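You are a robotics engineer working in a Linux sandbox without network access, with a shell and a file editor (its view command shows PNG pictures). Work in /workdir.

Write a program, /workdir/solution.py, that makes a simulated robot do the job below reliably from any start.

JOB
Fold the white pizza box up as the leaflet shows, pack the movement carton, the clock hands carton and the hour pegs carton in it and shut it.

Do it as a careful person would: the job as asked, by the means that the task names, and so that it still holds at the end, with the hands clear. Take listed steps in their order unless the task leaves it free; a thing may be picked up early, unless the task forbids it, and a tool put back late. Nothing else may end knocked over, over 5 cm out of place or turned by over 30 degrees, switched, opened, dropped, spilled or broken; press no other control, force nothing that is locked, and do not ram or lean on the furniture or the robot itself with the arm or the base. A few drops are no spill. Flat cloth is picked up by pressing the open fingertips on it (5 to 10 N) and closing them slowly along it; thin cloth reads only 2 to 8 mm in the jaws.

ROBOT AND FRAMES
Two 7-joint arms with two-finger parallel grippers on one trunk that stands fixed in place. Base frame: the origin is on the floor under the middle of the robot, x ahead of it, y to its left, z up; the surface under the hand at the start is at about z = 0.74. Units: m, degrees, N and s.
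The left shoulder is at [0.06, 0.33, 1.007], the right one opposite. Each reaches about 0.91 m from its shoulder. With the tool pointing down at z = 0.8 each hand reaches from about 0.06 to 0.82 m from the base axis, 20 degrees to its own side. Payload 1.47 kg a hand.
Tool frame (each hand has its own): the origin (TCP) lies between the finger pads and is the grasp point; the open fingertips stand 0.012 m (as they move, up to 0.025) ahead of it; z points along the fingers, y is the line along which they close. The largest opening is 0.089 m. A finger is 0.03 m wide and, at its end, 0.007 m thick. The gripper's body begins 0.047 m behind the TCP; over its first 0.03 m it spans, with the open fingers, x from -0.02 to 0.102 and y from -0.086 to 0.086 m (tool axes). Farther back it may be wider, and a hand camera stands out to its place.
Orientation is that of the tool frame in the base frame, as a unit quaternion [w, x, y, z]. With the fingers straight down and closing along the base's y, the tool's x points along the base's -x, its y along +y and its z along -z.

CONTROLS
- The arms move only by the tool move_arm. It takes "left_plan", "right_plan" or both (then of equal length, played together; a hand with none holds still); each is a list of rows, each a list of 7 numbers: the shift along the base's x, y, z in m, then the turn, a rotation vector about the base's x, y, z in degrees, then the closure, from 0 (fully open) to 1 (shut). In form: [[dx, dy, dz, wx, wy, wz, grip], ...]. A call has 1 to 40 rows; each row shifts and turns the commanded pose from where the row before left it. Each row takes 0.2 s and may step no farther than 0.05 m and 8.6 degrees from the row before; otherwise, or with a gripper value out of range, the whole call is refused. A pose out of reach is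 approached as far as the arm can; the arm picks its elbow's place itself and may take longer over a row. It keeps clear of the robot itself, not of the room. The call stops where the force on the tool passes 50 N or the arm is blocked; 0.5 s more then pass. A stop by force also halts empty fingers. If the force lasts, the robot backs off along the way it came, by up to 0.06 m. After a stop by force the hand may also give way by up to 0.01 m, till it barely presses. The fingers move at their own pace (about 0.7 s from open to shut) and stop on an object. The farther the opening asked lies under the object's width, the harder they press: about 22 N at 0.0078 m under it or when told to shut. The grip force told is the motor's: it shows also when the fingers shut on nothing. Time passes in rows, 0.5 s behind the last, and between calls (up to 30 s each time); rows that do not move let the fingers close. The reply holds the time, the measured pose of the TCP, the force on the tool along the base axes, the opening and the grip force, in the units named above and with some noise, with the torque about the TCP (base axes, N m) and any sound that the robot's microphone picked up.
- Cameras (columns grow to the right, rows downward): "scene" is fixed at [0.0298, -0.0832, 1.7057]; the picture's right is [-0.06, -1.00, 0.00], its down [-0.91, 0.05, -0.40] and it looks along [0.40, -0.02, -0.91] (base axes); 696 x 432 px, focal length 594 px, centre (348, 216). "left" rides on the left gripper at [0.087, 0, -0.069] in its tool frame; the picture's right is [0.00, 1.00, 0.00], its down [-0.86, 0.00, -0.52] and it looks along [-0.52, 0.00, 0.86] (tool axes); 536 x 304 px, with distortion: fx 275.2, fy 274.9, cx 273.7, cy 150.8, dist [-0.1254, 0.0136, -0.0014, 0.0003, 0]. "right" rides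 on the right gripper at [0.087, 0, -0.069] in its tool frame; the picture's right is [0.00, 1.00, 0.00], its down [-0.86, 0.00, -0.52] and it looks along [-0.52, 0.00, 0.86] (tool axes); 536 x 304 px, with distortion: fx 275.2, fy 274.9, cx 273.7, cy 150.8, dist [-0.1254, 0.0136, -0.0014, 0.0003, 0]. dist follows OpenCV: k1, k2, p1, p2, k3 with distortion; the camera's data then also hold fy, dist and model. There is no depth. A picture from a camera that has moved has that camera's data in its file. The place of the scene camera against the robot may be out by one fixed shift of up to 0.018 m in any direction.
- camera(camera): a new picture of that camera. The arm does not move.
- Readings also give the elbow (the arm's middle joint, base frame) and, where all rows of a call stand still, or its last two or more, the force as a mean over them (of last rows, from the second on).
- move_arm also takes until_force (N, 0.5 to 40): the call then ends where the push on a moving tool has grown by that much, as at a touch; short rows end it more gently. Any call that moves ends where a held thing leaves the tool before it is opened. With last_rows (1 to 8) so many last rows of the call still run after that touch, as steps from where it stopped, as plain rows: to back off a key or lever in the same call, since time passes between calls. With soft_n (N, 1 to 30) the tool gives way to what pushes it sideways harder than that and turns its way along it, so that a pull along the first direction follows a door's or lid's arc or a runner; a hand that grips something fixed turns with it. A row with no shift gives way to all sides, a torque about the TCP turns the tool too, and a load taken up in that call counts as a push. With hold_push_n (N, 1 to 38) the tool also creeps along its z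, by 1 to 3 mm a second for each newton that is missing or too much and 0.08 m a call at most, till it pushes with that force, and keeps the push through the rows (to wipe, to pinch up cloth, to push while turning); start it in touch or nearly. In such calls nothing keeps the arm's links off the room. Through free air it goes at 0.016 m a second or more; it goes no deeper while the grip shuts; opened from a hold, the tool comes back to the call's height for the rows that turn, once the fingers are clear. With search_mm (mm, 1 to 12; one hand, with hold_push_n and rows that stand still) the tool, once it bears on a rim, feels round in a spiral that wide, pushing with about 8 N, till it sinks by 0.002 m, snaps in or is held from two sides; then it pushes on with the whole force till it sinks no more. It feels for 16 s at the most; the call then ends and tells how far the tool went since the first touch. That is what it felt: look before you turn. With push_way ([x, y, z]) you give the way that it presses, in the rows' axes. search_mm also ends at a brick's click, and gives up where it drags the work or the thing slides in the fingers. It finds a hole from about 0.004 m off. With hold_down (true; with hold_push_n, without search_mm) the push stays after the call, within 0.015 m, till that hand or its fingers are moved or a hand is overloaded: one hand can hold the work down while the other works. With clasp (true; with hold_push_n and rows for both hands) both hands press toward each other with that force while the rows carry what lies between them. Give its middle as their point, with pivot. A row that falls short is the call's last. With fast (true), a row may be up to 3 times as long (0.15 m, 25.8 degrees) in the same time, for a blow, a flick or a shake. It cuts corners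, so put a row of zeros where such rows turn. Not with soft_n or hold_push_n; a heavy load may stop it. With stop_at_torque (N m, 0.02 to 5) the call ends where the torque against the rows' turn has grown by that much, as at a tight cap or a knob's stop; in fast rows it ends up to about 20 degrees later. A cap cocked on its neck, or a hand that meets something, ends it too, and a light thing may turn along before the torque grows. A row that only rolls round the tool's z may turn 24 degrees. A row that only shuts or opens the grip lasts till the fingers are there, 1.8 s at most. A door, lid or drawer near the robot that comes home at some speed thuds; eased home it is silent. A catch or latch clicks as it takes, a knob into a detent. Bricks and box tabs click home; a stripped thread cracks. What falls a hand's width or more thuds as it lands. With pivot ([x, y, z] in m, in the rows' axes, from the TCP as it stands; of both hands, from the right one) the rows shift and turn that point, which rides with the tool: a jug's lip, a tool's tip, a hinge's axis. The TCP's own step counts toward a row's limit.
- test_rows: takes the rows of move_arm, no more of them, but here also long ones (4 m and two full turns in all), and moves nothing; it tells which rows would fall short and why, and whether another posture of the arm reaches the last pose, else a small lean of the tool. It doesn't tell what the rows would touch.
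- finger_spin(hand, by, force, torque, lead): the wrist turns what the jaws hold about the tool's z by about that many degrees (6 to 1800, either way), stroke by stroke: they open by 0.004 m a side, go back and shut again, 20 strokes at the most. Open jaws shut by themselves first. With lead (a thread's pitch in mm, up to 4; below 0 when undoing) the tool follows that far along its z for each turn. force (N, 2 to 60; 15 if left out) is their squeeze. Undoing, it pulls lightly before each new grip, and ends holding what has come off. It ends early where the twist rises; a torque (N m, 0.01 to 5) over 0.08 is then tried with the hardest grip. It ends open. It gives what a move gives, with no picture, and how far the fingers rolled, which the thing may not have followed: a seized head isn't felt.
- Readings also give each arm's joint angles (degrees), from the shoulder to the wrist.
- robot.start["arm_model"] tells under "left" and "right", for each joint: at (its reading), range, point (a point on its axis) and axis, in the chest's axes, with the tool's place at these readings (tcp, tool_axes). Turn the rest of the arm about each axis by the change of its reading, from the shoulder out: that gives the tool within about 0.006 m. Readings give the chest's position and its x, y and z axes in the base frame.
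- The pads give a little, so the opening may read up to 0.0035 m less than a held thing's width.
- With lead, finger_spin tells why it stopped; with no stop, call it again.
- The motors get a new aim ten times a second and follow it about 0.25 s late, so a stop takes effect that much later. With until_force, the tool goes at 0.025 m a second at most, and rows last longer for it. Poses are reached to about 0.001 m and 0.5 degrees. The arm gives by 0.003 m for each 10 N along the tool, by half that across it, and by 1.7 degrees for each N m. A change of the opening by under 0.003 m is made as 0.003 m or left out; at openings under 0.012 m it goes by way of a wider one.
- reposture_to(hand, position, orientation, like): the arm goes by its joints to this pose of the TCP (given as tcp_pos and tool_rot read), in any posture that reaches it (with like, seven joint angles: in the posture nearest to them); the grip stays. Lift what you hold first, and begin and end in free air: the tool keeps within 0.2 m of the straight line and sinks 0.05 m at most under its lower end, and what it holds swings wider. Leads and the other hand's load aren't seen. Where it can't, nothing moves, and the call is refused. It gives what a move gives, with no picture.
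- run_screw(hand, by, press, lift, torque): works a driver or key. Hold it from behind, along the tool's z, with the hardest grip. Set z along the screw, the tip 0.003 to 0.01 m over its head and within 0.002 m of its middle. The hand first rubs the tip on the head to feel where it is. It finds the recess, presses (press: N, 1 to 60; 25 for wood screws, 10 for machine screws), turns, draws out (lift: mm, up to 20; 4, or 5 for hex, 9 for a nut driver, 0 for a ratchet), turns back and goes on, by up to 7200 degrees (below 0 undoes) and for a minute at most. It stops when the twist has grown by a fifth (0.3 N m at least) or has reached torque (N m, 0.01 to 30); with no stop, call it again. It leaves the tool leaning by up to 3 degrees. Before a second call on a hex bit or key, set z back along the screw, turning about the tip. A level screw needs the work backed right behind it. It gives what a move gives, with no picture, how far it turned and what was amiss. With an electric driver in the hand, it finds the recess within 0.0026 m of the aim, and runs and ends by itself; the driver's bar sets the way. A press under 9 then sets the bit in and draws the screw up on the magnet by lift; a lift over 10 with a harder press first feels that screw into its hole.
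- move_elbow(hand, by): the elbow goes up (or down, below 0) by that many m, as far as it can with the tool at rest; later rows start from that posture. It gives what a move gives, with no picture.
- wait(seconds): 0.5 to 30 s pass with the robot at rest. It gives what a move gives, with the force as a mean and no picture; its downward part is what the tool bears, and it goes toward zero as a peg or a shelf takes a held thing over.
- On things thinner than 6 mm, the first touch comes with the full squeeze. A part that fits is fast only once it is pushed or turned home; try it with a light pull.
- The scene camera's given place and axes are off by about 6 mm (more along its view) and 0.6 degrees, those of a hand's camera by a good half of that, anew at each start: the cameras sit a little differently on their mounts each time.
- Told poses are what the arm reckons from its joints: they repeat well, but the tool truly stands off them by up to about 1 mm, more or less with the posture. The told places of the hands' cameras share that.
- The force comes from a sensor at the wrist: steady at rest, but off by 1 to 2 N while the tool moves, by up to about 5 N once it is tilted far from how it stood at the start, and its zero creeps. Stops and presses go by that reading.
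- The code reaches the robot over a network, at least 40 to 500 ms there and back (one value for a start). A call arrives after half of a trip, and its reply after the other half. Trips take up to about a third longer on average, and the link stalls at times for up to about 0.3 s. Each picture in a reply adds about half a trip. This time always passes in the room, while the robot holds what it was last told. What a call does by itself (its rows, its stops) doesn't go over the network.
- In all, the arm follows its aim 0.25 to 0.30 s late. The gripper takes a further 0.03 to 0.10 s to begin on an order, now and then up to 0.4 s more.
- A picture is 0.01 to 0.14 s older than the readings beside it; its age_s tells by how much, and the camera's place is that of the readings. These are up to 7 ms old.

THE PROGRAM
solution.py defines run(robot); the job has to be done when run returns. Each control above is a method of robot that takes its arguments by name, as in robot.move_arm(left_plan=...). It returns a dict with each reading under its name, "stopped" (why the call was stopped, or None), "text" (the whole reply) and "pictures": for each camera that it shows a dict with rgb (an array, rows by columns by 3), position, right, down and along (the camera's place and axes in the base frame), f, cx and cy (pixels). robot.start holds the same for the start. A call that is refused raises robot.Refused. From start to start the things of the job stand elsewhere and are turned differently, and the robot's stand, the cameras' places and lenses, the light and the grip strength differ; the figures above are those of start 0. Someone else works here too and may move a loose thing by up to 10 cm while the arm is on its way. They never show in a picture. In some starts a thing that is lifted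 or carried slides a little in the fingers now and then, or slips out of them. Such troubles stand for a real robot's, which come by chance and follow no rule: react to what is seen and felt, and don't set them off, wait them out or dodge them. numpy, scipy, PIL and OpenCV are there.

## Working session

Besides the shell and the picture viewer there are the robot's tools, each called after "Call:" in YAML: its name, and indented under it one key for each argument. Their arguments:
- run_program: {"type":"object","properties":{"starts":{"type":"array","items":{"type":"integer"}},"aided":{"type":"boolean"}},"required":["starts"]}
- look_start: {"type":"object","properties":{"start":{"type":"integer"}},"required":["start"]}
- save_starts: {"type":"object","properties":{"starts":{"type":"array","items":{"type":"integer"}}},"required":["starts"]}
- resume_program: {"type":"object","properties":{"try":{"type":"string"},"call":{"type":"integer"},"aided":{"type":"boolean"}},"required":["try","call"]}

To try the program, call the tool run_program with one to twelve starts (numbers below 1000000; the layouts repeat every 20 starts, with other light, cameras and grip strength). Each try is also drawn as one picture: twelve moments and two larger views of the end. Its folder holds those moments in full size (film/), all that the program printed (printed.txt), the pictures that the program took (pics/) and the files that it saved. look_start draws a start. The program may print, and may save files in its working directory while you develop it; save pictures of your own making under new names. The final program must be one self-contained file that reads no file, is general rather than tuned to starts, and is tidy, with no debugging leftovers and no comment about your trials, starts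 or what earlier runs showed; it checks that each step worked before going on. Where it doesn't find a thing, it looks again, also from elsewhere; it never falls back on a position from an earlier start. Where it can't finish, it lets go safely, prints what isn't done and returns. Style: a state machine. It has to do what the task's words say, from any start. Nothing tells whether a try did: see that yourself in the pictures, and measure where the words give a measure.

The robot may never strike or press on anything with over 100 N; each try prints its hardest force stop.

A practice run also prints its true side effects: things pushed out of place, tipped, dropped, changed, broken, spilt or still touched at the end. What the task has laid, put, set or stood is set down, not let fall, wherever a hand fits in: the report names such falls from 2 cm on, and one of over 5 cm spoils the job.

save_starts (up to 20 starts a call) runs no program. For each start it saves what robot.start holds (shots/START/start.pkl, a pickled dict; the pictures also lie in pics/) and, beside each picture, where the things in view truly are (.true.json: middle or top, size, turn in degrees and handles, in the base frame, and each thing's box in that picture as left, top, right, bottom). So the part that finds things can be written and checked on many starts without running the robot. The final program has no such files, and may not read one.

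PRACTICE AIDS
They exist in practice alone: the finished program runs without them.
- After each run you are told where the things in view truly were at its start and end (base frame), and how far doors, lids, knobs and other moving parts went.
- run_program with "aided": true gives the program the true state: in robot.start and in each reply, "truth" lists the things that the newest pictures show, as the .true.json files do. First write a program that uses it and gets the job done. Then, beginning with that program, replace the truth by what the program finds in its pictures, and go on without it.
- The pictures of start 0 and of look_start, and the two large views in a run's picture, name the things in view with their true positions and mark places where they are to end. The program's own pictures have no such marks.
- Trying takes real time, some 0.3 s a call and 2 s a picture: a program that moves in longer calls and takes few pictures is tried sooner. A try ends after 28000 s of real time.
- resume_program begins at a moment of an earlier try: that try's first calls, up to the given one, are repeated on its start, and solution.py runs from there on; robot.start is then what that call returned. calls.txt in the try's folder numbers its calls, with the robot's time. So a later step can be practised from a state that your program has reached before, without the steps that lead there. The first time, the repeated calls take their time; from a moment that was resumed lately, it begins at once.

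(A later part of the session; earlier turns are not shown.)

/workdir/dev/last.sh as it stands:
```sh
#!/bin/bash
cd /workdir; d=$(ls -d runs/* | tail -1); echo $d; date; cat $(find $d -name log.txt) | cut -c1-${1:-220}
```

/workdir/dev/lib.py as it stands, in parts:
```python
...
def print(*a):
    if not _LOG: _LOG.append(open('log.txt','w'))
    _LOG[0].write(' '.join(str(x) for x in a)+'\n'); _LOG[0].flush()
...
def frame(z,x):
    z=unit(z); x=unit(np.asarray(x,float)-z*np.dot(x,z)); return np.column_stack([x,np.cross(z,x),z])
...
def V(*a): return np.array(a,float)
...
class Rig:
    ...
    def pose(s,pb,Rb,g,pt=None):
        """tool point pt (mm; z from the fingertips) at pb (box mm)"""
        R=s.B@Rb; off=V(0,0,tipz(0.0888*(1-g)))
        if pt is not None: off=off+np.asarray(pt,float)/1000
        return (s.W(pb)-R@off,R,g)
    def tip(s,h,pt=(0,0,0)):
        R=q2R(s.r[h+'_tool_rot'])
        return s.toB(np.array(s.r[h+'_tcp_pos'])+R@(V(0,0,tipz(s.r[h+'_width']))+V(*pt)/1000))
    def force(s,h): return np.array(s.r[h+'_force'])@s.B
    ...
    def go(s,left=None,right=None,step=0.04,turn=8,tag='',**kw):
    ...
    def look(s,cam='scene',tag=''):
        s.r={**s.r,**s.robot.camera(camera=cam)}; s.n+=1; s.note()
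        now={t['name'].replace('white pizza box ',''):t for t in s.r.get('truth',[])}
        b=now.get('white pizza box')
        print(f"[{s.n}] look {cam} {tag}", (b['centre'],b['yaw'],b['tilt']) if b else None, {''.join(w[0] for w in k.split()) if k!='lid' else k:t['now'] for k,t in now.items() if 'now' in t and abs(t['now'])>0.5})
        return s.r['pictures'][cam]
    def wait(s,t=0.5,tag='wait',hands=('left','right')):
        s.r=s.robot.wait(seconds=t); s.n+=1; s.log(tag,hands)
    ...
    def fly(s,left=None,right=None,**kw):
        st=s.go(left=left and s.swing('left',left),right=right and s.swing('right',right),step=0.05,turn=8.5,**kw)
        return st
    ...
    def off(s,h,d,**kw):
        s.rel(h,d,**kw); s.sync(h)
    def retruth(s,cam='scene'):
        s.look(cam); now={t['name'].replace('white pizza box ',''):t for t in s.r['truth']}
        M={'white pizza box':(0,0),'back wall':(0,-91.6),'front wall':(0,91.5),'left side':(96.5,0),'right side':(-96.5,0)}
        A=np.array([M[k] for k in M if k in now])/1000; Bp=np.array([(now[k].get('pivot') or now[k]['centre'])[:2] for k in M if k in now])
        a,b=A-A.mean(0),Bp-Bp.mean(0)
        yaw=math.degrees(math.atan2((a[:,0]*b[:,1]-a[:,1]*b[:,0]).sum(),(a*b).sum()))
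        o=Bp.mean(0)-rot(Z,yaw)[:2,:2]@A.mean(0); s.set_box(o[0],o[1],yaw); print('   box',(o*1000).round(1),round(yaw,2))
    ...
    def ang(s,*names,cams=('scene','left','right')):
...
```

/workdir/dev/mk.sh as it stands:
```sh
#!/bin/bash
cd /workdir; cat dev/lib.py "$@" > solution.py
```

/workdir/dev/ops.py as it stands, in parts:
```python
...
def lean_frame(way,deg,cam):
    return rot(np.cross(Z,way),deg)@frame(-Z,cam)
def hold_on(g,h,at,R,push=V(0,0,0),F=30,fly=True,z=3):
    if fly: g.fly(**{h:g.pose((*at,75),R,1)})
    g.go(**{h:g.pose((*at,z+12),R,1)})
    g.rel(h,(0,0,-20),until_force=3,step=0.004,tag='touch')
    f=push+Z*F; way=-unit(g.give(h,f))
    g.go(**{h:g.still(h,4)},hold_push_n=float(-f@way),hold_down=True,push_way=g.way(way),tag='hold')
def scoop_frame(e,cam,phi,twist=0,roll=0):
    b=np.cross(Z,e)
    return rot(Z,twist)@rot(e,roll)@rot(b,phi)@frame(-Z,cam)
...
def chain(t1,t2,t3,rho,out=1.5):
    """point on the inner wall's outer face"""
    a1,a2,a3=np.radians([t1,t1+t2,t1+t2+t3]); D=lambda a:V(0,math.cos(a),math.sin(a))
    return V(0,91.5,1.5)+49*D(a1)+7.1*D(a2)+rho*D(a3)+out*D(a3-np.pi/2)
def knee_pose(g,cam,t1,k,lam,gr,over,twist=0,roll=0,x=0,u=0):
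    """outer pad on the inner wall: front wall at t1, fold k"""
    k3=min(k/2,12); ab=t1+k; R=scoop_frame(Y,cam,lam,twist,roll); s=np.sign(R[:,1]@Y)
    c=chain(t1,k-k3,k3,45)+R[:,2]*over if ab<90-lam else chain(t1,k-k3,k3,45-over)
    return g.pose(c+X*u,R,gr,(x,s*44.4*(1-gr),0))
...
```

```bash
cd /workdir; for r in 018 019 020 021 022 023 024 025; do f=$(find runs/${r}_start0 -name log.txt); [ -n "$f" ] && { echo == $r; grep -A2 -E "arc 1[2-9]|over|bend" $f | cut -c1-150 | head -24; }; done | head -90
```

```text
== 018
[20] 37.9 over 100 | l tip[-93.   -1.4  24.9] err[-0.  -1.4  2.9] rot0.3 F[0.  0.4 3.3] w2.8
[21] look scene  ([0.377, -0.159, 0.741], -173.0, 0) {'rs': 99.1}
[0.08, -0.22, 0.0]
--
[27] 43.7 over 110 | l tip[-86.5  -1.8  28.3] err[ 3.1 -1.9  7.2] rot0.6 F[ 1.7  0.8 11.9] w2.8
[28] look scene  ([0.378, -0.159, 0.741], -174.0, 0) {'rs': 108.9}
[0.22, -0.11, -0.08]
--
[34] 49.3 over 115 | l tip[-81.7  -4.5  32.5] err[ 6.2 -4.4 12.2] rot0.7 F[ 4.7 -0.2 18.2] w3.1
[35] look scene  ([0.378, -0.158, 0.741], -173.0, 0) {'rs': 113.9}
[0.09, -0.02, 0.05]
--
[41] 55.2 over 120 | l tip[-78.8  -5.4  39.6] err[ 7.7 -5.1 20.3] rot1.0 F[ 4.4  4.2 34.3] w7.3
[42] look scene  ([0.393, -0.156, 0.741], -173.0, 0) {'rs': 95.1}
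[0.39, 0.01, 0.05]
== 019
[6] 40.1 over 90 | l tip[-90.7  -0.7  35.8] err[11.9 -0.7  5.9] rot14.3 F[ 1.7 -0.5  4.5] w3.6
   M -0.25
[8] 42.5 back | l tip[-110.9   -3.8   31.8] err[ 6.2 -3.6 11.6] rot15.0 F[-5.1  3.  14.3] w3.1
--
[16] 51.2 over 90 | l tip[-98.6  -3.4  43.7] err[ 3.9 -3.3 15.6] rot14.1 F[-0.6 -0.3  0.2] w3.6
   M -0.201
[17] 56.8 wait | l tip[-97.9  -3.   43.9] err[ 4.6 -2.8 15.8] rot14.0 F[-0.3 -0.7  0.3] w3.6
--
[27] 67.9 over 90 | l tip[-101.9   -3.3   46.8] err[-0.1 -2.9 20.4] rot12.6 F[-0.2 -0.1 -0.1] w3.9
   M -0.095
[28] 73.5 wait | l tip[-101.8   -3.2   46.7] err[ 0.2 -2.8 20.3] rot12.8 F[-0.1 -0.1 -0.2] w3.9
--
[40] 95.5 over 115 | l tip[-113.7   -5.5   47.9] err[0. 0. 0.] rot0.0 F[-0.4 -0.2  0.2] w0.0 STOP stopped in row 6 (left hand): the held thing left th
   M -0.055
[42] 98.0 back | l tip[-106.3    0.3   23.3] err[ 0.3  0.2 -0.4] rot0.3 F[ 0.3 -0.  -0.2] w0.0
--
[50] 107.8 over 115 | l tip[-68.4  -0.3  33.1] err[22.6  0.2  6.6] rot12.9 F[-0.2 -0.5  0.1] w0.0
   M -0.039
[51] 113.3 wait | l tip[-68.4  -0.3  33.1] err[22.5  0.2  6.6] rot12.9 F[-0.1 -0.6  0.2] w0.0
--
[61] 125.7 over 130 | l tip[-67.   -1.3  32.1] err[18.2 -0.8  7.3] rot14.4 F[-0.4 -0.8  0.4] w0.0
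   M -0.092
[63] 128.8 back | l tip[-88.9  -1.2  32.5] err[18.  -0.9  7.2] rot14.6 F[-0.  -0.2  0.2] w0.0
--
== 020
== 021
[9] 29.6 arc 125 | l tip[-77.7  15.1  42.6] err[-18.2  -0.8   8.2] rot0.3 F[-4.4 -0.5 -0.3] w27.2
      !! left hand out of reach, approached as far as the arm can=row 11 (row 11: the arm would meet the other arm; short by 0.003 m and 0.0 degrees)
STOPPED left hand out of reach, approached as far as the arm can row 11 (row 11: the arm would meet the other arm; short by 0.003 m and 0.0 degrees)
== 022
[14] 36.9 arc 125 | l tip[-34.   14.8  33.9] err[-0.4 -0.  -0.4] rot0.4 F[-0.3  0.   0.1] w26.9
   reckoned angle 130.0
   angles {}
--
[20] 41.6 arc 135 | l tip[-104.4   15.7    9.9] err[0. 0. 0.] rot0.0 F[-0.2  0.1  0.1] w25.5 STOP stopped in row 4 (left hand): the held thing left th
STOPPED stopped in row 4 (left hand): the held thing left the tool; the commanded pose is now the measured one
== 023
[16] 38.6 arc 125 | l tip[-61.7  14.7  37.9] err[-0.5 -0.7  3.6] rot0.3 F[-2.9  0.3  4.2] w27.7
   reckoned angle 125.8
   angles {'rs': 123.4}
--
[22] 44.9 arc 135 | l tip[-56.6  14.4  32.3] err[-0.4 -1.1  2.4] rot0.2 F[-2.8  0.   3.5] w27.7
   reckoned angle 136.7
   angles {'rs': 133.9}
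--
[28] 51.2 arc 145 | l tip[-54.7  14.7  29.4] err[-2.4 -0.7  4.8] rot0.4 F[-5.3  4.   9.6] w28.0
   reckoned angle 141.7
   angles {'rs': 139.1, 'rfe': -7.7, 'rbe': -7.6}
== 024
[7] 54.0 arc 125 | l tip[-62.2  14.6  36.3] err[-1.1 -1.1  1.9] rot0.3 F[-2.8  0.4  2.6] w27.7
   reckoned angle 126.7
[8] 64.6 wait | l tip[-62.1  14.6  36.2] err[-1.  -1.1  1.8] rot0.3 F[-2.3  0.5  2.7] w27.7
--
[14] 80.1 arc 125 | l tip[-61.6  14.6  35.6] err[-0.5 -0.8  1.2] rot0.4 F[-2.2  0.2  3. ] w27.7
   reckoned angle 128.0
   angles {'rs': 125.0}
--
[19] 85.0 arc 125 | l tip[-62.   14.5  35.9] err[-0.8 -1.   1.6] rot0.3 F[-2.1 -1.3  1.9] w27.7
   reckoned angle 127.1
   angles {'rs': 124.0}
--
[24] 89.9 arc 125 | l tip[-61.7  14.4  36. ] err[-0.5 -1.1  1.7] rot0.3 F[-2.2 -0.5  2.9] w27.7
   reckoned angle 127.4
[25] 100.5 wait | l tip[-61.6  14.3  36. ] err[-0.4 -1.1  1.7] rot0.3 F[-2.1 -0.7  2.9] w27.2
== 025
[2] 39.8 arc 139 | l tip[-56.1  14.6  31.5] err[-1.7 -0.9  3.7] rot0.4 F[-3.  -0.6  6.2] w27.7
   reckoned angle 138.2
[3] 44.3 wait | l tip[-55.8  14.6  31.2] err[-1.4 -0.9  3.4] rot0.4 F[-2.4 -0.3  5.5] w27.2
```

```bash
cd /workdir; python3 -c "
import cv2,numpy as np,glob
a=[cv2.imread(f) for f in sorted(glob.glob('runs/034_start0/pics/*left.png'))]
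b=cv2.imread(sorted(glob.glob('runs/034_start0/pics/*scene.png'))[-1])
cv2.imwrite('v/a.png',cv2.resize(a[0],None,fx=2,fy=2,interpolation=cv2.INTER_CUBIC))"
```

```text
(no output)
```

View /workdir/v/a.png

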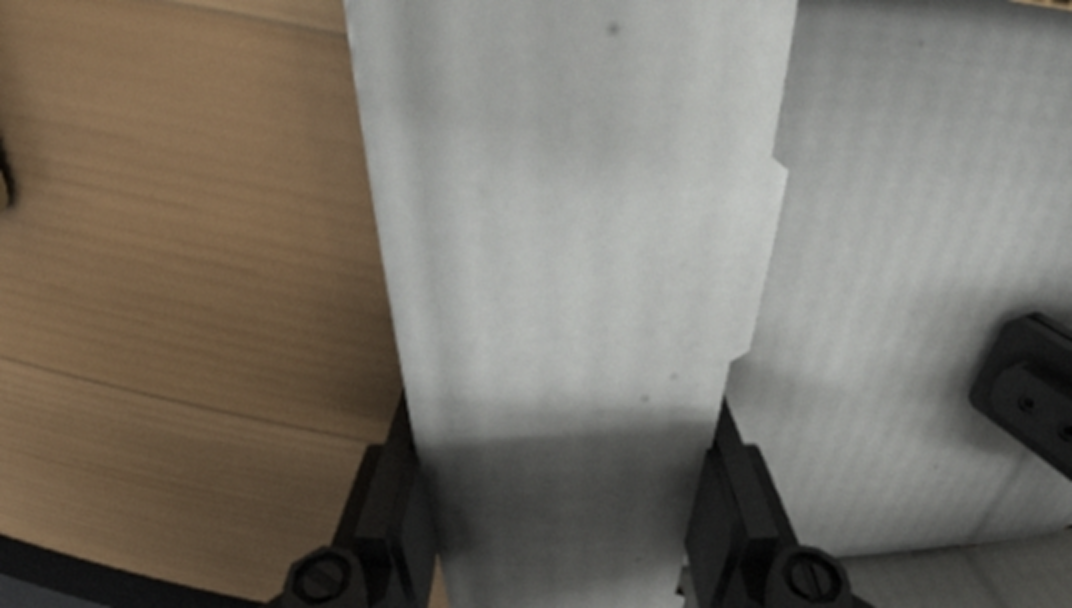

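```bash
cd /workdir; cat > dev/e3.py <<'EOF'
def main(robot):
    g=Rig(robot); g.retruth(); h='left'; cam=X; gr=0.3
    N=('front wall','wall top','inner wall')
    T=np.array([(32,65,-3,10),(55,55,0,12),(88,48,0,12)],float)
    for a,b in zip(T,T[1:]):
        g.go(left=[knee_pose(g,cam,*(a+(b-a)*f)[:3],gr,(a+(b-a)*f)[3]) for f in (0.25,0.5,0.75,1)],tag=str(b)); g.ang(*N)
    g.wait(2)
    g.go(left=[knee_pose(g,cam,t,k,0,gr,12) for t,k in ((75,40),(60,30),(45,22))]); g.off(h,(0,20,40)); g.ang(*N)
    def at(t1,k,rho,lam=0):
        R=scoop_frame(Y,cam,lam); s=np.sign(R[:,1]@Y)
        ab=t1+k; k2=min(k-10,90); c=chain(t1,k2,k-k2,rho) if ab>90 else chain(t1,k2,k-k2,45)-Z*(45-rho)
        f=np.interp(ab+lam,(176,184),(7,-7))
        return g.pose(c,R,1,(0,-s*7,0)) if f>0 else g.pose(chain(t1,k2,k-k2,rho-14),R,1,(0,s*7,0))
    R=frame(-Z,cam)
    g.go(left=g.pose((0,170,130),R,1))
    g.go(left=g.pose((0,170,65),R,1))
    g.go(left=[at(t,np.interp(t,(40,80),(25,42)),36) for t in np.linspace(42,90,8)],tag='up'); g.ang(*N)
    for k0,k1 in ((42,65),(65,85),(85,105),(105,125),(125,145),(145,165),(165,180)):
        g.go(left=[at(90,k,np.interp(k,(100,150),(36,47)),np.interp(k,(110,170),(0,-12))) for k in np.linspace(k0,k1,5)[1:]],tag=f'knee {k1}'); g.ang(*N)
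    g.look('left')
EOF
dev/mk.sh dev/ops.py dev/e3.py
```

```text
(no output)
```

Call:
resume_program:
  try: "033_start0"
  call: 127
  aided: true

```text
start 0: the program ran to its end; ended at 204 s after 22 calls; force stops 1, the hardest at 55 N; side effects: set box is still touched; set box inner is still touched; picture: runs/035_start0/film.png
truly, at the start (base frame, m): white pizza box middle [0.423, -0.136, 0.741], turned -174.0 degrees; movement carton middle [0.559, 0.179, 0.763], turned 100.0 degrees; white pizza box inside top [0.423, -0.138, 0.743], turned -174.0 degrees; clock hands carton middle [0.475, 0.163, 0.76], turned 100.0 degrees; hour pegs carton middle [0.401, 0.15, 0.761], turned 100.0 degrees; box folding leaflet middle [0.672, -0.198, 0.873], turned -84.0 degrees; white pizza box left side middle [0.543, -0.123, 0.741], turned to 0.0 degrees (shut 90.0, open 0.0); white pizza box left back ear middle [0.556, -0.238, 0.741], turned to 0.0 degrees (shut 90.0, open 0.0); white pizza box back wall middle [0.436, -0.252, 0.741], turned to -0.0 degrees (shut 90.0, open 0.0); white pizza box left front ear middle [0.53, -0.006, 0.741], turned to -0.0 degrees (shut 90.0, open 0.0); order goods board middle [0.48, 0.164, 0.746], turned 100.0 degrees; white pizza box front wall middle [0.41, -0.021, 0.741], turned to -0.0 degrees (shut 90.0, open 0.0); white pizza box left lid wing middle [0.559, -0.353, 0.741], turned to 0.0 degrees (shut 90.0, open 0.0); white pizza box wall top middle [0.407, 0.007, 0.741], turned to -0.0 degrees (shut 90.0, open 0.0); white pizza box lid middle [0.449, -0.362, 0.741], turned to 0.0 degrees (shut 90.0, open 0.0); white pizza box right side middle [0.303, -0.15, 0.741], turned to 0.0 degrees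 (shut 90.0, open 0.0)
truly, at the end (base frame, m): white pizza box middle [0.376, -0.148, 0.741], turned -166.0 degrees; movement carton middle [0.559, 0.179, 0.763], turned 100.0 degrees; white pizza box inside top [0.377, -0.15, 0.743], turned -166.0 degrees; clock hands carton middle [0.475, 0.163, 0.76], turned 100.0 degrees; hour pegs carton middle [0.401, 0.15, 0.761], turned 100.0 degrees; white pizza box inner wall middle [0.362, -0.09, 0.793], turned to 27.0 degrees (shut 90.0, open 0.0); white pizza box wall top middle [0.355, -0.064, 0.792], turned to 62.5 degrees (shut 90.0, open 0.0); white pizza box back wall middle [0.405, -0.261, 0.742], turned to 0.0 degrees (shut 90.0, open 0.0); white pizza box front wall middle [0.354, -0.06, 0.766], turned to 92.0 degrees (shut 90.0, open 0.0); white pizza box left back ear middle [0.467, -0.217, 0.768], turned to 87.9 degrees (shut 90.0, open 0.0); white pizza box left front ear middle [0.43, -0.059, 0.768], turned to 119.5 degrees (shut 90.0, open 0.0); white pizza box right front ear middle [0.288, -0.093, 0.768], turned to 116.2 degrees (shut 90.0, open 0.0); white pizza box right back ear middle [0.31, -0.284, 0.766], turned to 3.3 degrees (shut 90.0, open 0.0); white pizza box left side middle [0.472, -0.124, 0.766], turned to 84.7 degrees (shut 90.0, open 0.0); white pizza box right side middle [0.281, -0.172, 0.766], turned to 84.8 degrees (shut 90.0, open 0.0); white pizza box lid middle [0.432, -0.369, 0.742], turned to -0.0 degrees (shut 90.0, open 0.0)
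truly, parts that move: white pizza box left side turns from 90 (shut) to 0 (open) degrees: 0 at the start, 0 to 84.7 on the way, 84.7 at the end; white pizza box left back ear turns from 90 (shut) to 0 (open) degrees: 0 at the start, 0 to 87.9 on the way, 87.9 at the end; white pizza box back wall turns from 90 (shut) to 0 (open) degrees: -0 at the start, -0 to -0 on the way, 0 at the end; white pizza box left front ear turns from 90 (shut) to 0 (open) degrees: -0 at the start, -0 to 120.6 on the way, 119.5 at the end; white pizza box front wall turns from 90 (shut) to 0 (open) degrees: -0 at the start, -0 to 92.8 on the way, 92 at the end; white pizza box left lid wing turns from 90 (shut) to 0 (open) degrees: 0 at the start, 0 to 0.1 on the way, 0.1 at the end; white pizza box wall top turns from 90 (shut) to 0 (open) degrees: -0 at the start, -0 to 66 on the way, 62.5 at the end; white pizza box lid turns from 90 (shut) to 0 (open) degrees: 0 at the start, 0 to 0 on the way, -0 at the end
```

```bash
cd /workdir; dev/last.sh 190
```

```text
runs/035_start0
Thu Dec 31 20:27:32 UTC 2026
[1] look scene  ([0.376, -0.148, 0.741], -166.0, 0) {'iw': 13.4, 'wt': 60.1, 'fw': 24.5, 'lbe': 87.9, 'lfe': 89.0, 'rfe': 88.0, 'rbe': 3.3, 'ls': 71.9, 'rs': 73.2}
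   box [ 376.2 -148.2] 14.0
[2] 184.3 [55. 55.  0. 12.] | l tip[ 0.1 77.3 80.8] err[ 0.  -0.3  0.5] rot0.3 F[0.8 1.9 1.4] w62.7
   angles {'iw': 9.9, 'wt': 58.8, 'lbe': 87.9, 'fw': 44.9, 'rfe': 88.0, 'lfe': 89.0, 'rbe': 3.3, 'ls': 71.9, 'rs': 73.2}
[4] 185.9 [88. 48.  0. 12.] | l tip[ 0.2 35.9 81.8] err[0.2 0.4 1.4] rot0.2 F[-0.7  1.2  2.7] w62.4
   angles {'iw': 8.5, 'lbe': 87.9, 'wt': 55.1, 'fw': 76.3, 'rbe': 3.3, 'lfe': 89.0, 'rfe': 88.0, 'ls': 71.9, 'rs': 73.2}
[6] 188.6 wait | l tip[ 0.2 36.  81.8] err[-0.1  0.1  1.3] rot0.0 F[-0.9  0.6  2.8] w62.4 | r tip[  1.1 -55.4   3.2] err[ 7.2 -3.2 13.9] rot0.0 F[ 0.6 -3.5 29.6] w0.0
[7] 190.6  | l tip[  0.6 116.9  70.5] err[ 0.5 -1.  -0.3] rot0.3 F[-0.4 -0.   0.3] w61.9
[8] 191.6  | l tip[  0.6 137.8 110.7] err[0.1 0.9 0.2] rot0.1 F[-0.6 -0.3  0.2] w61.9
   angles {'iw': 1.4, 'lbe': 87.9, 'wt': 30.2, 'rbe': 3.3, 'fw': 39.7, 'ls': 71.9, 'rs': 73.2, 'lfe': 89.0, 'rfe': 88.0}
[10] 193.1  | l tip[ -0.1 170.  130.5] err[-0.1 -0.1  0.5] rot0.3 F[-0.4 -0.1 -0.1] w0.0
[11] 194.2  | l tip[  0.3 169.7  64.8] err[ 0.5 -0.3 -0.2] rot0.5 F[-0.2 -0.1  0.3] w0.0
[12] 196.4 up | l tip[-0.1 71.8 83.6] err[-0.2  0.1 -0.6] rot0.3 F[-0.3  1.4  1.4] w0.0
   angles {'iw': 4.6, 'wt': 42.8, 'lbe': 87.9, 'fw': 85.6, 'rfe': 94.0, 'lfe': 94.8, 'rbe': 3.3, 'ls': 71.9, 'rs': 73.2}
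[14] 197.9 knee 65 | l tip[ 0.  60.  73.8] err[-0.1 -0.6  2.7] rot0.3 F[-0.8  0.1  3.9] w0.0
   angles {'iw': 8.1, 'wt': 52.9, 'fw': 89.6, 'lbe': 87.9, 'rfe': 105.3, 'lfe': 106.6, 'rbe': 3.3, 'ls': 73.3, 'rs': 74.7}
[16] 199.5 knee 85 | l tip[ 0.  52.4 62.2] err[ 0.  -3.4  5.3] rot0.3 F[-0.8 -2.5  8.1] w0.0
   angles {'iw': 12.2, 'wt': 62.9, 'fw': 92.3, 'lbe': 87.9, 'rfe': 114.7, 'lfe': 117.0, 'rbe': 3.3, 'ls': 79.1, 'rs': 80.0}
[18] 201.1 knee 105 | l tip[-0.2 51.4 56.5] err[-0.1 -3.2 10.6] rot0.5 F[-3.8  1.6 18.9] w0.0
   angles {'iw': 17.4, 'wt': 66.0, 'fw': 92.8, 'lbe': 87.9, 'rfe': 117.6, 'lfe': 120.6, 'rbe': 3.3, 'ls': 83.1, 'rs': 83.4}
[20] 202.7 knee 125 | l tip[ 0.1 51.6 53.6] err[ 0.1 -2.6 18. ] rot0.4 F[-8.8 10.3 36.9] w0.0
   angles {'iw': 30.1, 'wt': 59.4, 'fw': 92.5, 'lbe': 87.9, 'rfe': 117.5, 'lfe': 120.5, 'rbe': 3.3, 'ls': 84.2, 'rs': 84.3}
[22] 204.1 knee 145 | l tip[ 0.7 50.8 54.3] err[ 0.7 -6.3 30. ] rot1.9 F[-1.2  1.2  3.9] w0.0 STOP stopped in row 4 (left hand): the force on the tool passed its limit at 55 N (the readings 
STOPPED stopped in row 4 (left hand): the force on the tool passed its limit at 55 N (the readings are from after the stop); the commanded pose is now the measured one
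```

```bash
cd /workdir; cat >> dev/ops.py <<'EOF'
def press_pose(g,H,e,L,cam,t,lam=0,over=10):
    """closed fingers bear on the flap's outer face at t degrees"""
    R=scoop_frame(e,cam,lam); s=np.sign(R[:,1]@e); a=math.radians(t)
    d=e*math.cos(a)+Z*math.sin(a); n=Z*math.cos(a)-e*math.sin(a); P=H+Z*1.5-n*1.5
    c=P+d*L+R[:,2]*over if t<90-lam else P+d*(L-over)
    return g.pose(c,R,1,(0,-s*7,0))
EOF
cat > dev/e3.py <<'EOF'
def main(robot):
    g=Rig(robot); g.retruth(); h='right'; cam=-Y; H=V(96.5,0,0); e=X
    N=('left side','left front ear','left back ear')
    P=lambda t: press_pose(g,H,e,49.1,cam,t,0,8)
    R=frame(-Z,cam)
    g.go(right=g.pose((130,0,80),R,1)); g.go(right=g.pose((130,0,40),R,1))
    g.go(right=[P(t) for t in np.linspace(70,135,9)],tag='135'); g.ang(*N)
    for t in (142,149,156,163,170,177):
        g.go(right=P(t),step=0.003,tag=str(t)); a=g.ang(*N)
        if a[0] is not None and a[0]>151 or g.force(h)[2]>33: break
    g.wait(3,hands=[h]); g.ang(*N)
    g.go(right=[P(t) for t in np.linspace(t,70,9)[1:]]); g.ang(*N)
EOF
dev/mk.sh dev/ops.py dev/e3.py
```

```text
(no output)
```

Call:
resume_program:
  try: "026_start0"
  call: 59
  aided: true

```text
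start 0: the program ran to its end; ended at 102 s after 21 calls; force stops 0; side effects: set box is still touched; picture: runs/036_start0/film.png
truly, at the start (base frame, m): white pizza box middle [0.423, -0.136, 0.741], turned -174.0 degrees; movement carton middle [0.559, 0.179, 0.763], turned 100.0 degrees; white pizza box inside top [0.423, -0.138, 0.743], turned -174.0 degrees; clock hands carton middle [0.475, 0.163, 0.76], turned 100.0 degrees; hour pegs carton middle [0.401, 0.15, 0.761], turned 100.0 degrees; box folding leaflet middle [0.672, -0.198, 0.873], turned -84.0 degrees; white pizza box left side middle [0.543, -0.123, 0.741], turned to 0.0 degrees (shut 90.0, open 0.0); white pizza box left back ear middle [0.556, -0.238, 0.741], turned to 0.0 degrees (shut 90.0, open 0.0); white pizza box back wall middle [0.436, -0.252, 0.741], turned to -0.0 degrees (shut 90.0, open 0.0); white pizza box left front ear middle [0.53, -0.006, 0.741], turned to -0.0 degrees (shut 90.0, open 0.0); order goods board middle [0.48, 0.164, 0.746], turned 100.0 degrees; white pizza box front wall middle [0.41, -0.021, 0.741], turned to -0.0 degrees (shut 90.0, open 0.0); white pizza box left lid wing middle [0.559, -0.353, 0.741], turned to 0.0 degrees (shut 90.0, open 0.0); white pizza box wall top middle [0.407, 0.007, 0.741], turned to -0.0 degrees (shut 90.0, open 0.0); white pizza box lid middle [0.449, -0.362, 0.741], turned to 0.0 degrees (shut 90.0, open 0.0); white pizza box right side middle [0.303, -0.15, 0.741], turned to 0.0 degrees (shut 90.0, open 0.0)
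truly, at the end (base frame, m): white pizza box middle [0.362, -0.161, 0.741], turned -175.0 degrees; movement carton middle [0.559, 0.179, 0.763], turned 100.0 degrees; white pizza box inside top [0.362, -0.163, 0.743], turned -175.0 degrees; clock hands carton middle [0.475, 0.163, 0.76], turned 100.0 degrees; hour pegs carton middle [0.401, 0.15, 0.761], turned 100.0 degrees; white pizza box left side middle [0.457, -0.152, 0.766], turned to 93.9 degrees (shut 90.0, open 0.0); white pizza box right side middle [0.261, -0.17, 0.766], turned to 78.1 degrees (shut 90.0, open 0.0); white pizza box left back ear middle [0.485, -0.259, 0.767], turned to -41.4 degrees (shut 90.0, open 0.0); white pizza box front wall middle [0.352, -0.045, 0.742], turned to 0.0 degrees (shut 90.0, open 0.0); white pizza box left front ear middle [0.466, -0.041, 0.767], turned to -41.4 degrees (shut 90.0, open 0.0); white pizza box back wall middle [0.373, -0.277, 0.741], turned to 0.0 degrees (shut 90.0, open 0.0); white pizza box right front ear middle [0.25, -0.053, 0.765], turned to -1.1 degrees (shut 90.0, open 0.0); white pizza box wall top middle [0.349, -0.017, 0.742], turned to -0.0 degrees (shut 90.0, open 0.0); white pizza box right back ear middle [0.271, -0.285, 0.765], turned to -1.1 degrees (shut 90.0, open 0.0); white pizza box inner wall middle [0.347, 0.01, 0.742], turned to -0.0 degrees (shut 90.0, open 0.0); box folding leaflet middle [0.672, -0.198, 0.873], turned -84.0 degrees
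truly, parts that move: white pizza box left side turns from 90 (shut) to 0 (open) degrees: 0 at the start, 0 to 160.4 on the way, 93.9 at the end; white pizza box left back ear turns from 90 (shut) to 0 (open) degrees: 0 at the start, -77 to 0 on the way, -41.4 at the end; white pizza box back wall turns from 90 (shut) to 0 (open) degrees: -0 at the start, -0.1 to -0 on the way, 0 at the end; white pizza box left front ear turns from 90 (shut) to 0 (open) degrees: -0 at the start, -77 to -0 on the way, -41.4 at the end; white pizza box front wall turns from 90 (shut) to 0 (open) degrees: -0 at the start, -0 to -0 on the way, 0 at the end; white pizza box left lid wing turns from 90 (shut) to 0 (open) degrees: 0 at the start, 0 to 0 on the way, 0 at the end; white pizza box wall top turns from 90 (shut) to 0 (open) degrees: -0 at the start, -0 to -0 on the way, -0 at the end; white pizza box lid turns from 90 (shut) to 0 (open) degrees: 0 at the start, 0 to 0.1 on the way, -0 at the end
```

```bash
cd /workdir; dev/last.sh 190
```

```text
runs/036_start0
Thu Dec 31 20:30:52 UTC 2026
[1] look scene  ([0.362, -0.161, 0.741], -175.0, 0) {'ls': 77.1, 'rs': 78.1, 'rfe': -1.1, 'rbe': -1.2}
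   box [ 362. -161.] 5.2
[2] 85.1  | r tip[130.2  -0.2  80.4] err[ 0.3 -0.1  0.4] rot0.4 F[ 0.3  0.3 -0.3] w0.0
[3] 86.1  | r tip[130.   -0.3  40. ] err[ 0.  -0.4  0. ] rot0.3 F[ 0.   0.2 -0.4] w0.0
[4] 88.5 135 | r tip[75.5  0.2 31.7] err[-0.1  0.2  0.1] rot0.2 F[ 2.3 -0.1  1.8] w0.0
   angles {'ls': 132.6, 'rs': 78.1, 'rfe': -1.1, 'rbe': -1.2}
[6] 89.5 142 | r tip[74.9  0.6 30.8] err[2.7 0.6 2.9] rot0.3 F[1.3 0.5 3.7] w0.0
   angles {'ls': 134.2, 'rs': 78.1, 'rfe': -1.1, 'rbe': -1.2}
[8] 90.9 149 | r tip[72.9  0.4 28.7] err[3.9 0.4 4.8] rot0.2 F[ 2.7 -1.   7.3] w0.0
   angles {'ls': 137.6, 'rs': 78.1, 'lbe': -5.3, 'lfe': -5.3, 'rfe': -1.1, 'rbe': -1.1}
[10] 92.0 156 | r tip[70.6  0.4 26.2] err[4.  0.3 6.7] rot0.3 F[3.2 0.2 9.9] w0.0
   angles {'ls': 142.0, 'rs': 78.1, 'lbe': -14.7, 'lfe': -14.7, 'rfe': -1.1, 'rbe': -1.1}
[12] 93.2 163 | r tip[69.8  0.6 23.2] err[5.1 0.6 8.3] rot0.3 F[ 2.4 -2.2 15.4] w0.0
   angles {'ls': 145.7, 'rs': 78.1, 'lbe': -24.3, 'lfe': -24.3, 'rfe': -1.1, 'rbe': -1.1}
[14] 94.3 170 | r tip[69.   0.8 20.5] err[ 5.8  0.8 10.4] rot0.5 F[ 0.9 -1.1 18.8] w0.0
   angles {'ls': 149.6, 'rs': 78.1, 'lfe': -37.1, 'lbe': -37.1, 'rfe': -1.1, 'rbe': -1.1}
[16] 95.5 177 | r tip[66.2  0.9 14.3] err[3.8 0.9 9.2] rot0.3 F[-1.2 -1.1 19.2] w0.0
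   angles {'ls': 160.1, 'rs': 78.1, 'lfe': -74.5, 'lbe': -74.5, 'rfe': -1.1, 'rbe': -1.1}
[18] 99.1 wait | r tip[66.2  1.  14. ] err[4.1 0.9 9.4] rot0.0 F[-0.6 -1.1 19. ] w0.0
   angles {'ls': 160.4, 'rs': 78.1, 'lfe': -77.0, 'lbe': -77.0, 'rfe': -1.1, 'rbe': -1.1}
[20] 101.5  | r tip[122.6  -0.2  38.4] err[ 1.1 -0.1 -0.7] rot0.4 F[ 0.   0.2 -0.6] w0.0
   angles {'ls': 93.9, 'rs': 78.1, 'lbe': -41.4, 'lfe': -41.4, 'rfe': -1.1, 'rbe': -1.1}
```

```bash
cd /workdir; python3 dev/rect.py >/dev/null; python3 -c "
import cv2
a=cv2.imread('v/a.png'); print(a.shape)
for v in range(200,-391,-20):
    x=int((230-v)*2); cv2.line(a,(x,0),(x,8),(0,0,255),1); cv2.putText(a,str(v),(x-14,20),0,0.33,(0,0,255),1)
for u in range(160,-161,-20):
    y=int((170-u)*2); cv2.line(a,(0,y),(8,y),(0,0,255),1); cv2.putText(a,str(u),(10,y+4),0,0.33,(0,0,255),1)
cv2.imwrite('v/a.png',a)"
```

```text
(680, 1240, 3)
```

View /workdir/v/a.png

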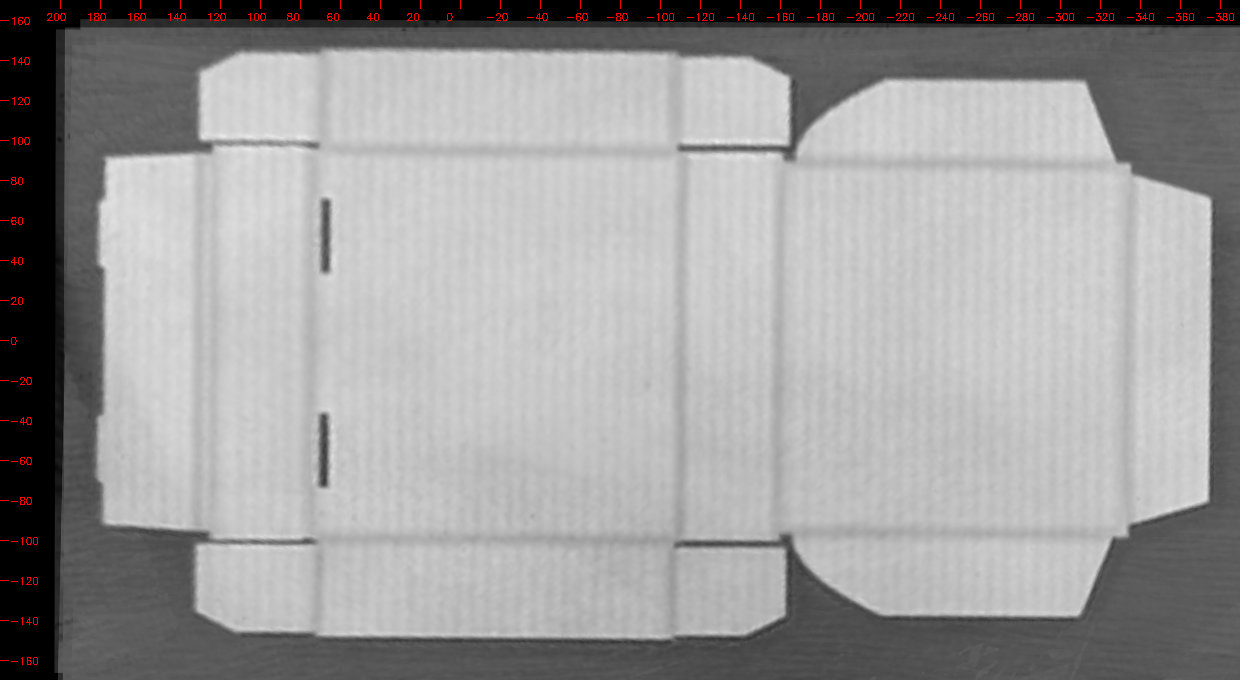

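```bash
cd /workdir; cat >> dev/ops.py <<'EOF'
def reckon(g,h,H,e,cam,lam=0):
    s=np.sign(scoop_frame(e,cam,lam)[:,1]@e); c=g.tip(h,(0,-s*7,0))-H-Z*1.5
    return math.degrees(math.atan2(c[2],c@e)+math.asin(1.5/math.hypot(c[2],c@e)))%360
def press(g,h,H,e,L,cam,t0,goal,hold=3,over=8,first=135,Fmax=30):
    R=frame(-Z,cam); P=lambda t: press_pose(g,H,e,L,cam,t,0,over)
    p0=P(t0); g.fly(**{h:(p0[0]+Z*0.045,R,1)}); g.go(**{h:p0})
    g.go(**{h:[P(t) for t in np.linspace(t0,first,9)[1:]]},tag=f'press {first}')
    lag=V(0,0,0); t=first
    for i in range(6):
        t=reckon(g,h,H,e,cam); print('   reckoned',round(t,1))
        if t>goal-1 or g.force(h)[2]>Fmax: break
        d=P(min(goal+2,t+9))[0]-P(t)[0]; p=np.array(g.r[h+'_tcp_pos']); want=P(min(goal+2,t+9))[0]
        g.go(**{h:(want+(g.p[h]-p),R,1)},step=0.003,tag='more')
    g.wait(hold,hands=[h]); print('   reckoned',round(reckon(g,h,H,e,cam),1))
    g.go(**{h:[P(a) for a in np.linspace(t,70,6)[1:]]+[(P(70)[0]+Z*0.045,R,1)]})
def ear(g,h,su,sv,side,cam,top=155,hold=3,z=8,t0=-45):
    R=frame(-Z,cam); H=V(su*(96.5+z*math.cos(math.radians(side))),sv*88,0)
    def at(t,z=z):
        a=math.radians(t); d=sv*Y*math.cos(a)-su*X*math.sin(a); n=-su*X*math.cos(a)-sv*Y*math.sin(a)
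        k=15*abs(n@R[:,0])+7*abs(n@R[:,1])
        return g.pose(H+36*d-(k+1.5)*n+Z*z,R,1)
    g.fly(**{h:at(t0,75)}); g.go(**{h:at(t0)},step=0.03)
    g.go(**{h:[at(t) for t in np.linspace(t0,top,15)[1:]]},tag='ear'); g.wait(hold,hands=[h])
    g.go(**{h:[at(t) for t in np.linspace(top,70,5)[1:]]+[at(70,75)]},tag='back')
EOF
cat > dev/e3.py <<'EOF'
def main(robot):
    g=Rig(robot); g.retruth()
    press(g,'right',V(96.5,0,0),X,49.1,-Y,60,153); g.ang('left side')
    ear(g,'right',1,1,88,-Y); g.ang('left side'); ear(g,'right',1,-1,88,-Y); g.ang('left side')
    g.fly(right=g.pose((100,-200,120),frame(-Z,-Y),1))
    g.off('left',(0,0,80)); g.fly(left=g.pose((-60,200,150),frame(-Z,-X),1)); g.fly(left=g.pose((-100,200,150),frame(-Z,Y),1))
    hold_on(g,'right',(15,-30),lean_frame(V(1,-1,0),25,V(1,1,0)),F=20)
    press(g,'left',V(-96.5,0,0),-X,49.1,Y,60,153); g.ang('right side')
    ear(g,'left',-1,-1,88,Y); g.ang('right side'); ear(g,'left',-1,1,88,Y); g.ang('right side'); g.retruth()
EOF
dev/mk.sh dev/ops.py dev/e3.py
```

```text
(no output)
```

Call:
resume_program:
  try: "026_start0"
  call: 59
  aided: true

```text
start 0: the program ran to its end; ended at 106 s after 15 calls; force stops 0; side effects: set box is still touched; set box left front ear is still touched; picture: runs/037_start0/film.png
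truly, at the start (base frame, m): white pizza box middle [0.423, -0.136, 0.741], turned -174.0 degrees; movement carton middle [0.559, 0.179, 0.763], turned 100.0 degrees; white pizza box inside top [0.423, -0.138, 0.743], turned -174.0 degrees; clock hands carton middle [0.475, 0.163, 0.76], turned 100.0 degrees; hour pegs carton middle [0.401, 0.15, 0.761], turned 100.0 degrees; box folding leaflet middle [0.672, -0.198, 0.873], turned -84.0 degrees; white pizza box left side middle [0.543, -0.123, 0.741], turned to 0.0 degrees (shut 90.0, open 0.0); white pizza box left back ear middle [0.556, -0.238, 0.741], turned to 0.0 degrees (shut 90.0, open 0.0); white pizza box back wall middle [0.436, -0.252, 0.741], turned to -0.0 degrees (shut 90.0, open 0.0); white pizza box left front ear middle [0.53, -0.006, 0.741], turned to -0.0 degrees (shut 90.0, open 0.0); order goods board middle [0.48, 0.164, 0.746], turned 100.0 degrees; white pizza box front wall middle [0.41, -0.021, 0.741], turned to -0.0 degrees (shut 90.0, open 0.0); white pizza box left lid wing middle [0.559, -0.353, 0.741], turned to 0.0 degrees (shut 90.0, open 0.0); white pizza box wall top middle [0.407, 0.007, 0.741], turned to -0.0 degrees (shut 90.0, open 0.0); white pizza box lid middle [0.449, -0.362, 0.741], turned to 0.0 degrees (shut 90.0, open 0.0); white pizza box right side middle [0.303, -0.15, 0.741], turned to 0.0 degrees (shut 90.0, open 0.0)
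truly, at the end (base frame, m): white pizza box middle [0.362, -0.161, 0.741], turned -175.0 degrees; movement carton middle [0.559, 0.179, 0.763], turned 100.0 degrees; white pizza box inside top [0.362, -0.163, 0.743], turned -175.0 degrees; clock hands carton middle [0.475, 0.163, 0.76], turned 100.0 degrees; white pizza box left front ear middle [0.422, -0.056, 0.766], turned to 68.8 degrees (shut 90.0, open 0.0); white pizza box front wall middle [0.352, -0.045, 0.742], turned to 0.0 degrees (shut 90.0, open 0.0); white pizza box wall top middle [0.349, -0.017, 0.742], turned to -0.0 degrees (shut 90.0, open 0.0); white pizza box right side middle [0.261, -0.17, 0.766], turned to 78.1 degrees (shut 90.0, open 0.0); white pizza box inner wall middle [0.347, 0.01, 0.742], turned to -0.0 degrees (shut 90.0, open 0.0); white pizza box left side middle [0.458, -0.152, 0.766], turned to 90.3 degrees (shut 90.0, open 0.0); white pizza box back wall middle [0.373, -0.277, 0.741], turned to 0.0 degrees (shut 90.0, open 0.0); white pizza box right front ear middle [0.25, -0.053, 0.765], turned to -1.1 degrees (shut 90.0, open 0.0); white pizza box right back ear middle [0.271, -0.285, 0.765], turned to -1.1 degrees (shut 90.0, open 0.0); white pizza box left back ear middle [0.484, -0.261, 0.766], turned to -36.6 degrees (shut 90.0, open 0.0); order goods board middle [0.48, 0.164, 0.746], turned 100.0 degrees; white pizza box lid middle [0.383, -0.387, 0.741], turned to -0.0 degrees (shut 90.0, open 0.0)
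truly, parts that move: white pizza box left side turns from 90 (shut) to 0 (open) degrees: 0 at the start, 0 to 158.3 on the way, 90.3 at the end; white pizza box left back ear turns from 90 (shut) to 0 (open) degrees: 0 at the start, -70.1 to 0 on the way, -36.6 at the end; white pizza box back wall turns from 90 (shut) to 0 (open) degrees: -0 at the start, -0 to -0 on the way, 0 at the end; white pizza box left front ear turns from 90 (shut) to 0 (open) degrees: -0 at the start, -0 to 68.8 on the way, 68.8 at the end; white pizza box front wall turns from 90 (shut) to 0 (open) degrees: -0 at the start, -0 to -0 on the way, 0 at the end; white pizza box left lid wing turns from 90 (shut) to 0 (open) degrees: 0 at the start, 0 to 0 on the way, 0 at the end; white pizza box wall top turns from 90 (shut) to 0 (open) degrees: -0 at the start, -0 to -0 on the way, -0 at the end; white pizza box lid turns from 90 (shut) to 0 (open) degrees: 0 at the start, 0 to 0 on the way, -0 at the end
```

```bash
cd /workdir; dev/last.sh 170
```

```text
runs/037_start0
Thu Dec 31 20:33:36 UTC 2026
[1] look scene  ([0.362, -0.161, 0.741], -175.0, 0) {'ls': 77.1, 'rs': 78.1, 'rfe': -1.1, 'rbe': -1.2}
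   box [ 362. -161.] 5.2
[2] 85.1  | r tip[129.6  -0.5  80.3] err[ 0.4 -0.6  0.1] rot0.6 F[ 0.7  0.3 -0.4] w0.0
[3] 86.1  | r tip[129.2   0.2  35. ] err[-0.3  0.3 -0.2] rot0.4 F[-0.1  0.3 -0.2] w0.0
[4] 88.3 press 135 | r tip[76.1  0.2 32.5] err[0.5 0.2 0.9] rot0.2 F[ 2.3 -0.5  1.1] w0.0
   reckoned 133.5
[5] 89.6 more | r tip[74.4  0.2 29.8] err[ 4.1 -0.   3.3] rot0.1 F[4.1 0.  3.7] w0.0
   reckoned 137.9
[6] 90.8 more | r tip[71.8 -0.1 27.2] err[5.  0.2 5.1] rot0.5 F[ 5.9 -1.1  6.4] w0.0
   reckoned 143.1
[7] 92.0 more | r tip[69.9 -0.3 24.7] err[ 6.7 -0.1  7.5] rot0.6 F[ 7.3 -2.1  9.1] w0.0
   reckoned 147.5
[8] 93.1 more | r tip[68.   0.1 22.2] err[ 7.6 -0.1  8.6] rot0.3 F[ 7.  -1.2 14.5] w0.0
   reckoned 151.7
[9] 93.9 more | r tip[66.5 -0.1 19.5] err[7.1 0.5 8.7] rot0.3 F[ 6.5 -1.1 13. ] w0.0
   reckoned 156.1
[10] 97.5 wait | r tip[65.   0.  16.7] err[5.6 0.6 5.6] rot0.2 F[ 8.2 -1.1  6.7] w0.0
   reckoned 160.5
[11] 99.5  | r tip[120.8   0.6  84.3] err[-0.5  0.4  0.2] rot1.0 F[ 0.4  0.5 -0.7] w0.0
   angles {'rs': 78.1, 'ls': 82.2, 'lbe': -36.6, 'rfe': -1.1, 'rbe': -1.1}
[13] 100.9  | r tip[135.3 101.   74.4] err[ 1.1 -0.4 -0.6] rot0.6 F[ 0.   0.1 -0.2] w0.0
[14] 102.2  | r tip[133.6 101.7   8.3] err[-0.7  0.2  0.3] rot0.2 F[-0.2 -0.3 -0.7] w0.0
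[15] 106.1 ear | r tip[ 69.5 117.8   8.2] err[ 0.6 56.4  0.2] rot0.3 F[ 1.   1.  -0.2] w0.0
      !! right hand out of reach, approached as far as the arm can=row 9 (row 9: the arm would meet the other arm; short by 0.011 m and 0.0 degrees)
STOPPED right hand out of reach, approached as far as the arm can row 9 (row 9: the arm would meet the other arm; short by 0.011 m and 0.0 degrees)
```

```bash
cd /workdir; cat > dev/e3.py <<'EOF'
def main(robot):
    g=Rig(robot); g.retruth(); h='right'; cam=-Y; H=V(96.5,0,0); e=X
    P=lambda t: press_pose(g,H,e,49.1,cam,t,0,8)
    for t in (150,135,120,105,95,85,70):
        g.go(right=P(t),step=0.004,tag=str(t)); g.ang('left side',cams=['scene'])
    g.wait(5,hands=[h]); g.ang('left side',cams=['scene'])
    g.go(right=[P(t) for t in (80,90,100,110)]); g.go(right=[P(t) for t in (100,90,80,70)]); g.ang('left side',cams=['scene'])
EOF
dev/mk.sh dev/ops.py dev/e3.py; sed -n 68,70p runs/037_start0/calls.txt
```

```text
68 93.9 s move_arm
69 97.5 s wait
70 99.5 s move_arm
```

Call:
resume_program:
  try: "037_start0"
  call: 69
  aided: true

```text
start 0: the program ran to its end; ended at 116 s after 20 calls; force stops 0; side effects: set box is still touched; picture: runs/038_start0/film.png
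truly, at the start (base frame, m): white pizza box middle [0.423, -0.136, 0.741], turned -174.0 degrees; movement carton middle [0.559, 0.179, 0.763], turned 100.0 degrees; white pizza box inside top [0.423, -0.138, 0.743], turned -174.0 degrees; clock hands carton middle [0.475, 0.163, 0.76], turned 100.0 degrees; hour pegs carton middle [0.401, 0.15, 0.761], turned 100.0 degrees; box folding leaflet middle [0.672, -0.198, 0.873], turned -84.0 degrees; white pizza box left side middle [0.543, -0.123, 0.741], turned to 0.0 degrees (shut 90.0, open 0.0); white pizza box left back ear middle [0.556, -0.238, 0.741], turned to 0.0 degrees (shut 90.0, open 0.0); white pizza box back wall middle [0.436, -0.252, 0.741], turned to -0.0 degrees (shut 90.0, open 0.0); white pizza box left front ear middle [0.53, -0.006, 0.741], turned to -0.0 degrees (shut 90.0, open 0.0); order goods board middle [0.48, 0.164, 0.746], turned 100.0 degrees; white pizza box front wall middle [0.41, -0.021, 0.741], turned to -0.0 degrees (shut 90.0, open 0.0); white pizza box left lid wing middle [0.559, -0.353, 0.741], turned to 0.0 degrees (shut 90.0, open 0.0); white pizza box wall top middle [0.407, 0.007, 0.741], turned to -0.0 degrees (shut 90.0, open 0.0); white pizza box lid middle [0.449, -0.362, 0.741], turned to 0.0 degrees (shut 90.0, open 0.0); white pizza box right side middle [0.303, -0.15, 0.741], turned to 0.0 degrees (shut 90.0, open 0.0)
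truly, at the end (base frame, m): white pizza box middle [0.362, -0.161, 0.741], turned -175.0 degrees; movement carton middle [0.559, 0.179, 0.763], turned 100.0 degrees; white pizza box inside top [0.362, -0.163, 0.743], turned -175.0 degrees; clock hands carton middle [0.475, 0.163, 0.76], turned 100.0 degrees; white pizza box left side middle [0.462, -0.152, 0.766], turned to 82.3 degrees (shut 90.0, open 0.0); white pizza box right side middle [0.261, -0.17, 0.766], turned to 78.1 degrees (shut 90.0, open 0.0); white pizza box front wall middle [0.352, -0.045, 0.742], turned to 0.0 degrees (shut 90.0, open 0.0); white pizza box left back ear middle [0.488, -0.26, 0.764], turned to -37.1 degrees (shut 90.0, open 0.0); white pizza box left front ear middle [0.469, -0.039, 0.763], turned to -37.0 degrees (shut 90.0, open 0.0); white pizza box back wall middle [0.373, -0.277, 0.741], turned to 0.0 degrees (shut 90.0, open 0.0); white pizza box right front ear middle [0.25, -0.053, 0.765], turned to -1.1 degrees (shut 90.0, open 0.0); white pizza box wall top middle [0.349, -0.017, 0.742], turned to -0.0 degrees (shut 90.0, open 0.0); white pizza box right back ear middle [0.271, -0.285, 0.765], turned to -1.1 degrees (shut 90.0, open 0.0); white pizza box inner wall middle [0.347, 0.01, 0.742], turned to -0.0 degrees (shut 90.0, open 0.0); box folding leaflet middle [0.672, -0.198, 0.873], turned -84.0 degrees; white pizza box lid middle [0.383, -0.387, 0.742], turned to -0.0 degrees (shut 90.0, open 0.0)
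truly, parts that move: white pizza box left side turns from 90 (shut) to 0 (open) degrees: 0 at the start, 0 to 158.3 on the way, 82.3 at the end; white pizza box left back ear turns from 90 (shut) to 0 (open) degrees: 0 at the start, -70.2 to 0 on the way, -37.1 at the end; white pizza box back wall turns from 90 (shut) to 0 (open) degrees: -0 at the start, -0 to -0 on the way, 0 at the end; white pizza box left front ear turns from 90 (shut) to 0 (open) degrees: -0 at the start, -37 to -0 on the way, -37 at the end; white pizza box front wall turns from 90 (shut) to 0 (open) degrees: -0 at the start, -0 to -0 on the way, 0 at the end; white pizza box left lid wing turns from 90 (shut) to 0 (open) degrees: 0 at the start, 0 to 0 on the way, 0 at the end; white pizza box wall top turns from 90 (shut) to 0 (open) degrees: -0 at the start, -0 to -0 on the way, -0 at the end; white pizza box lid turns from 90 (shut) to 0 (open) degrees: 0 at the start, 0 to 0 on the way, -0 at the end
```

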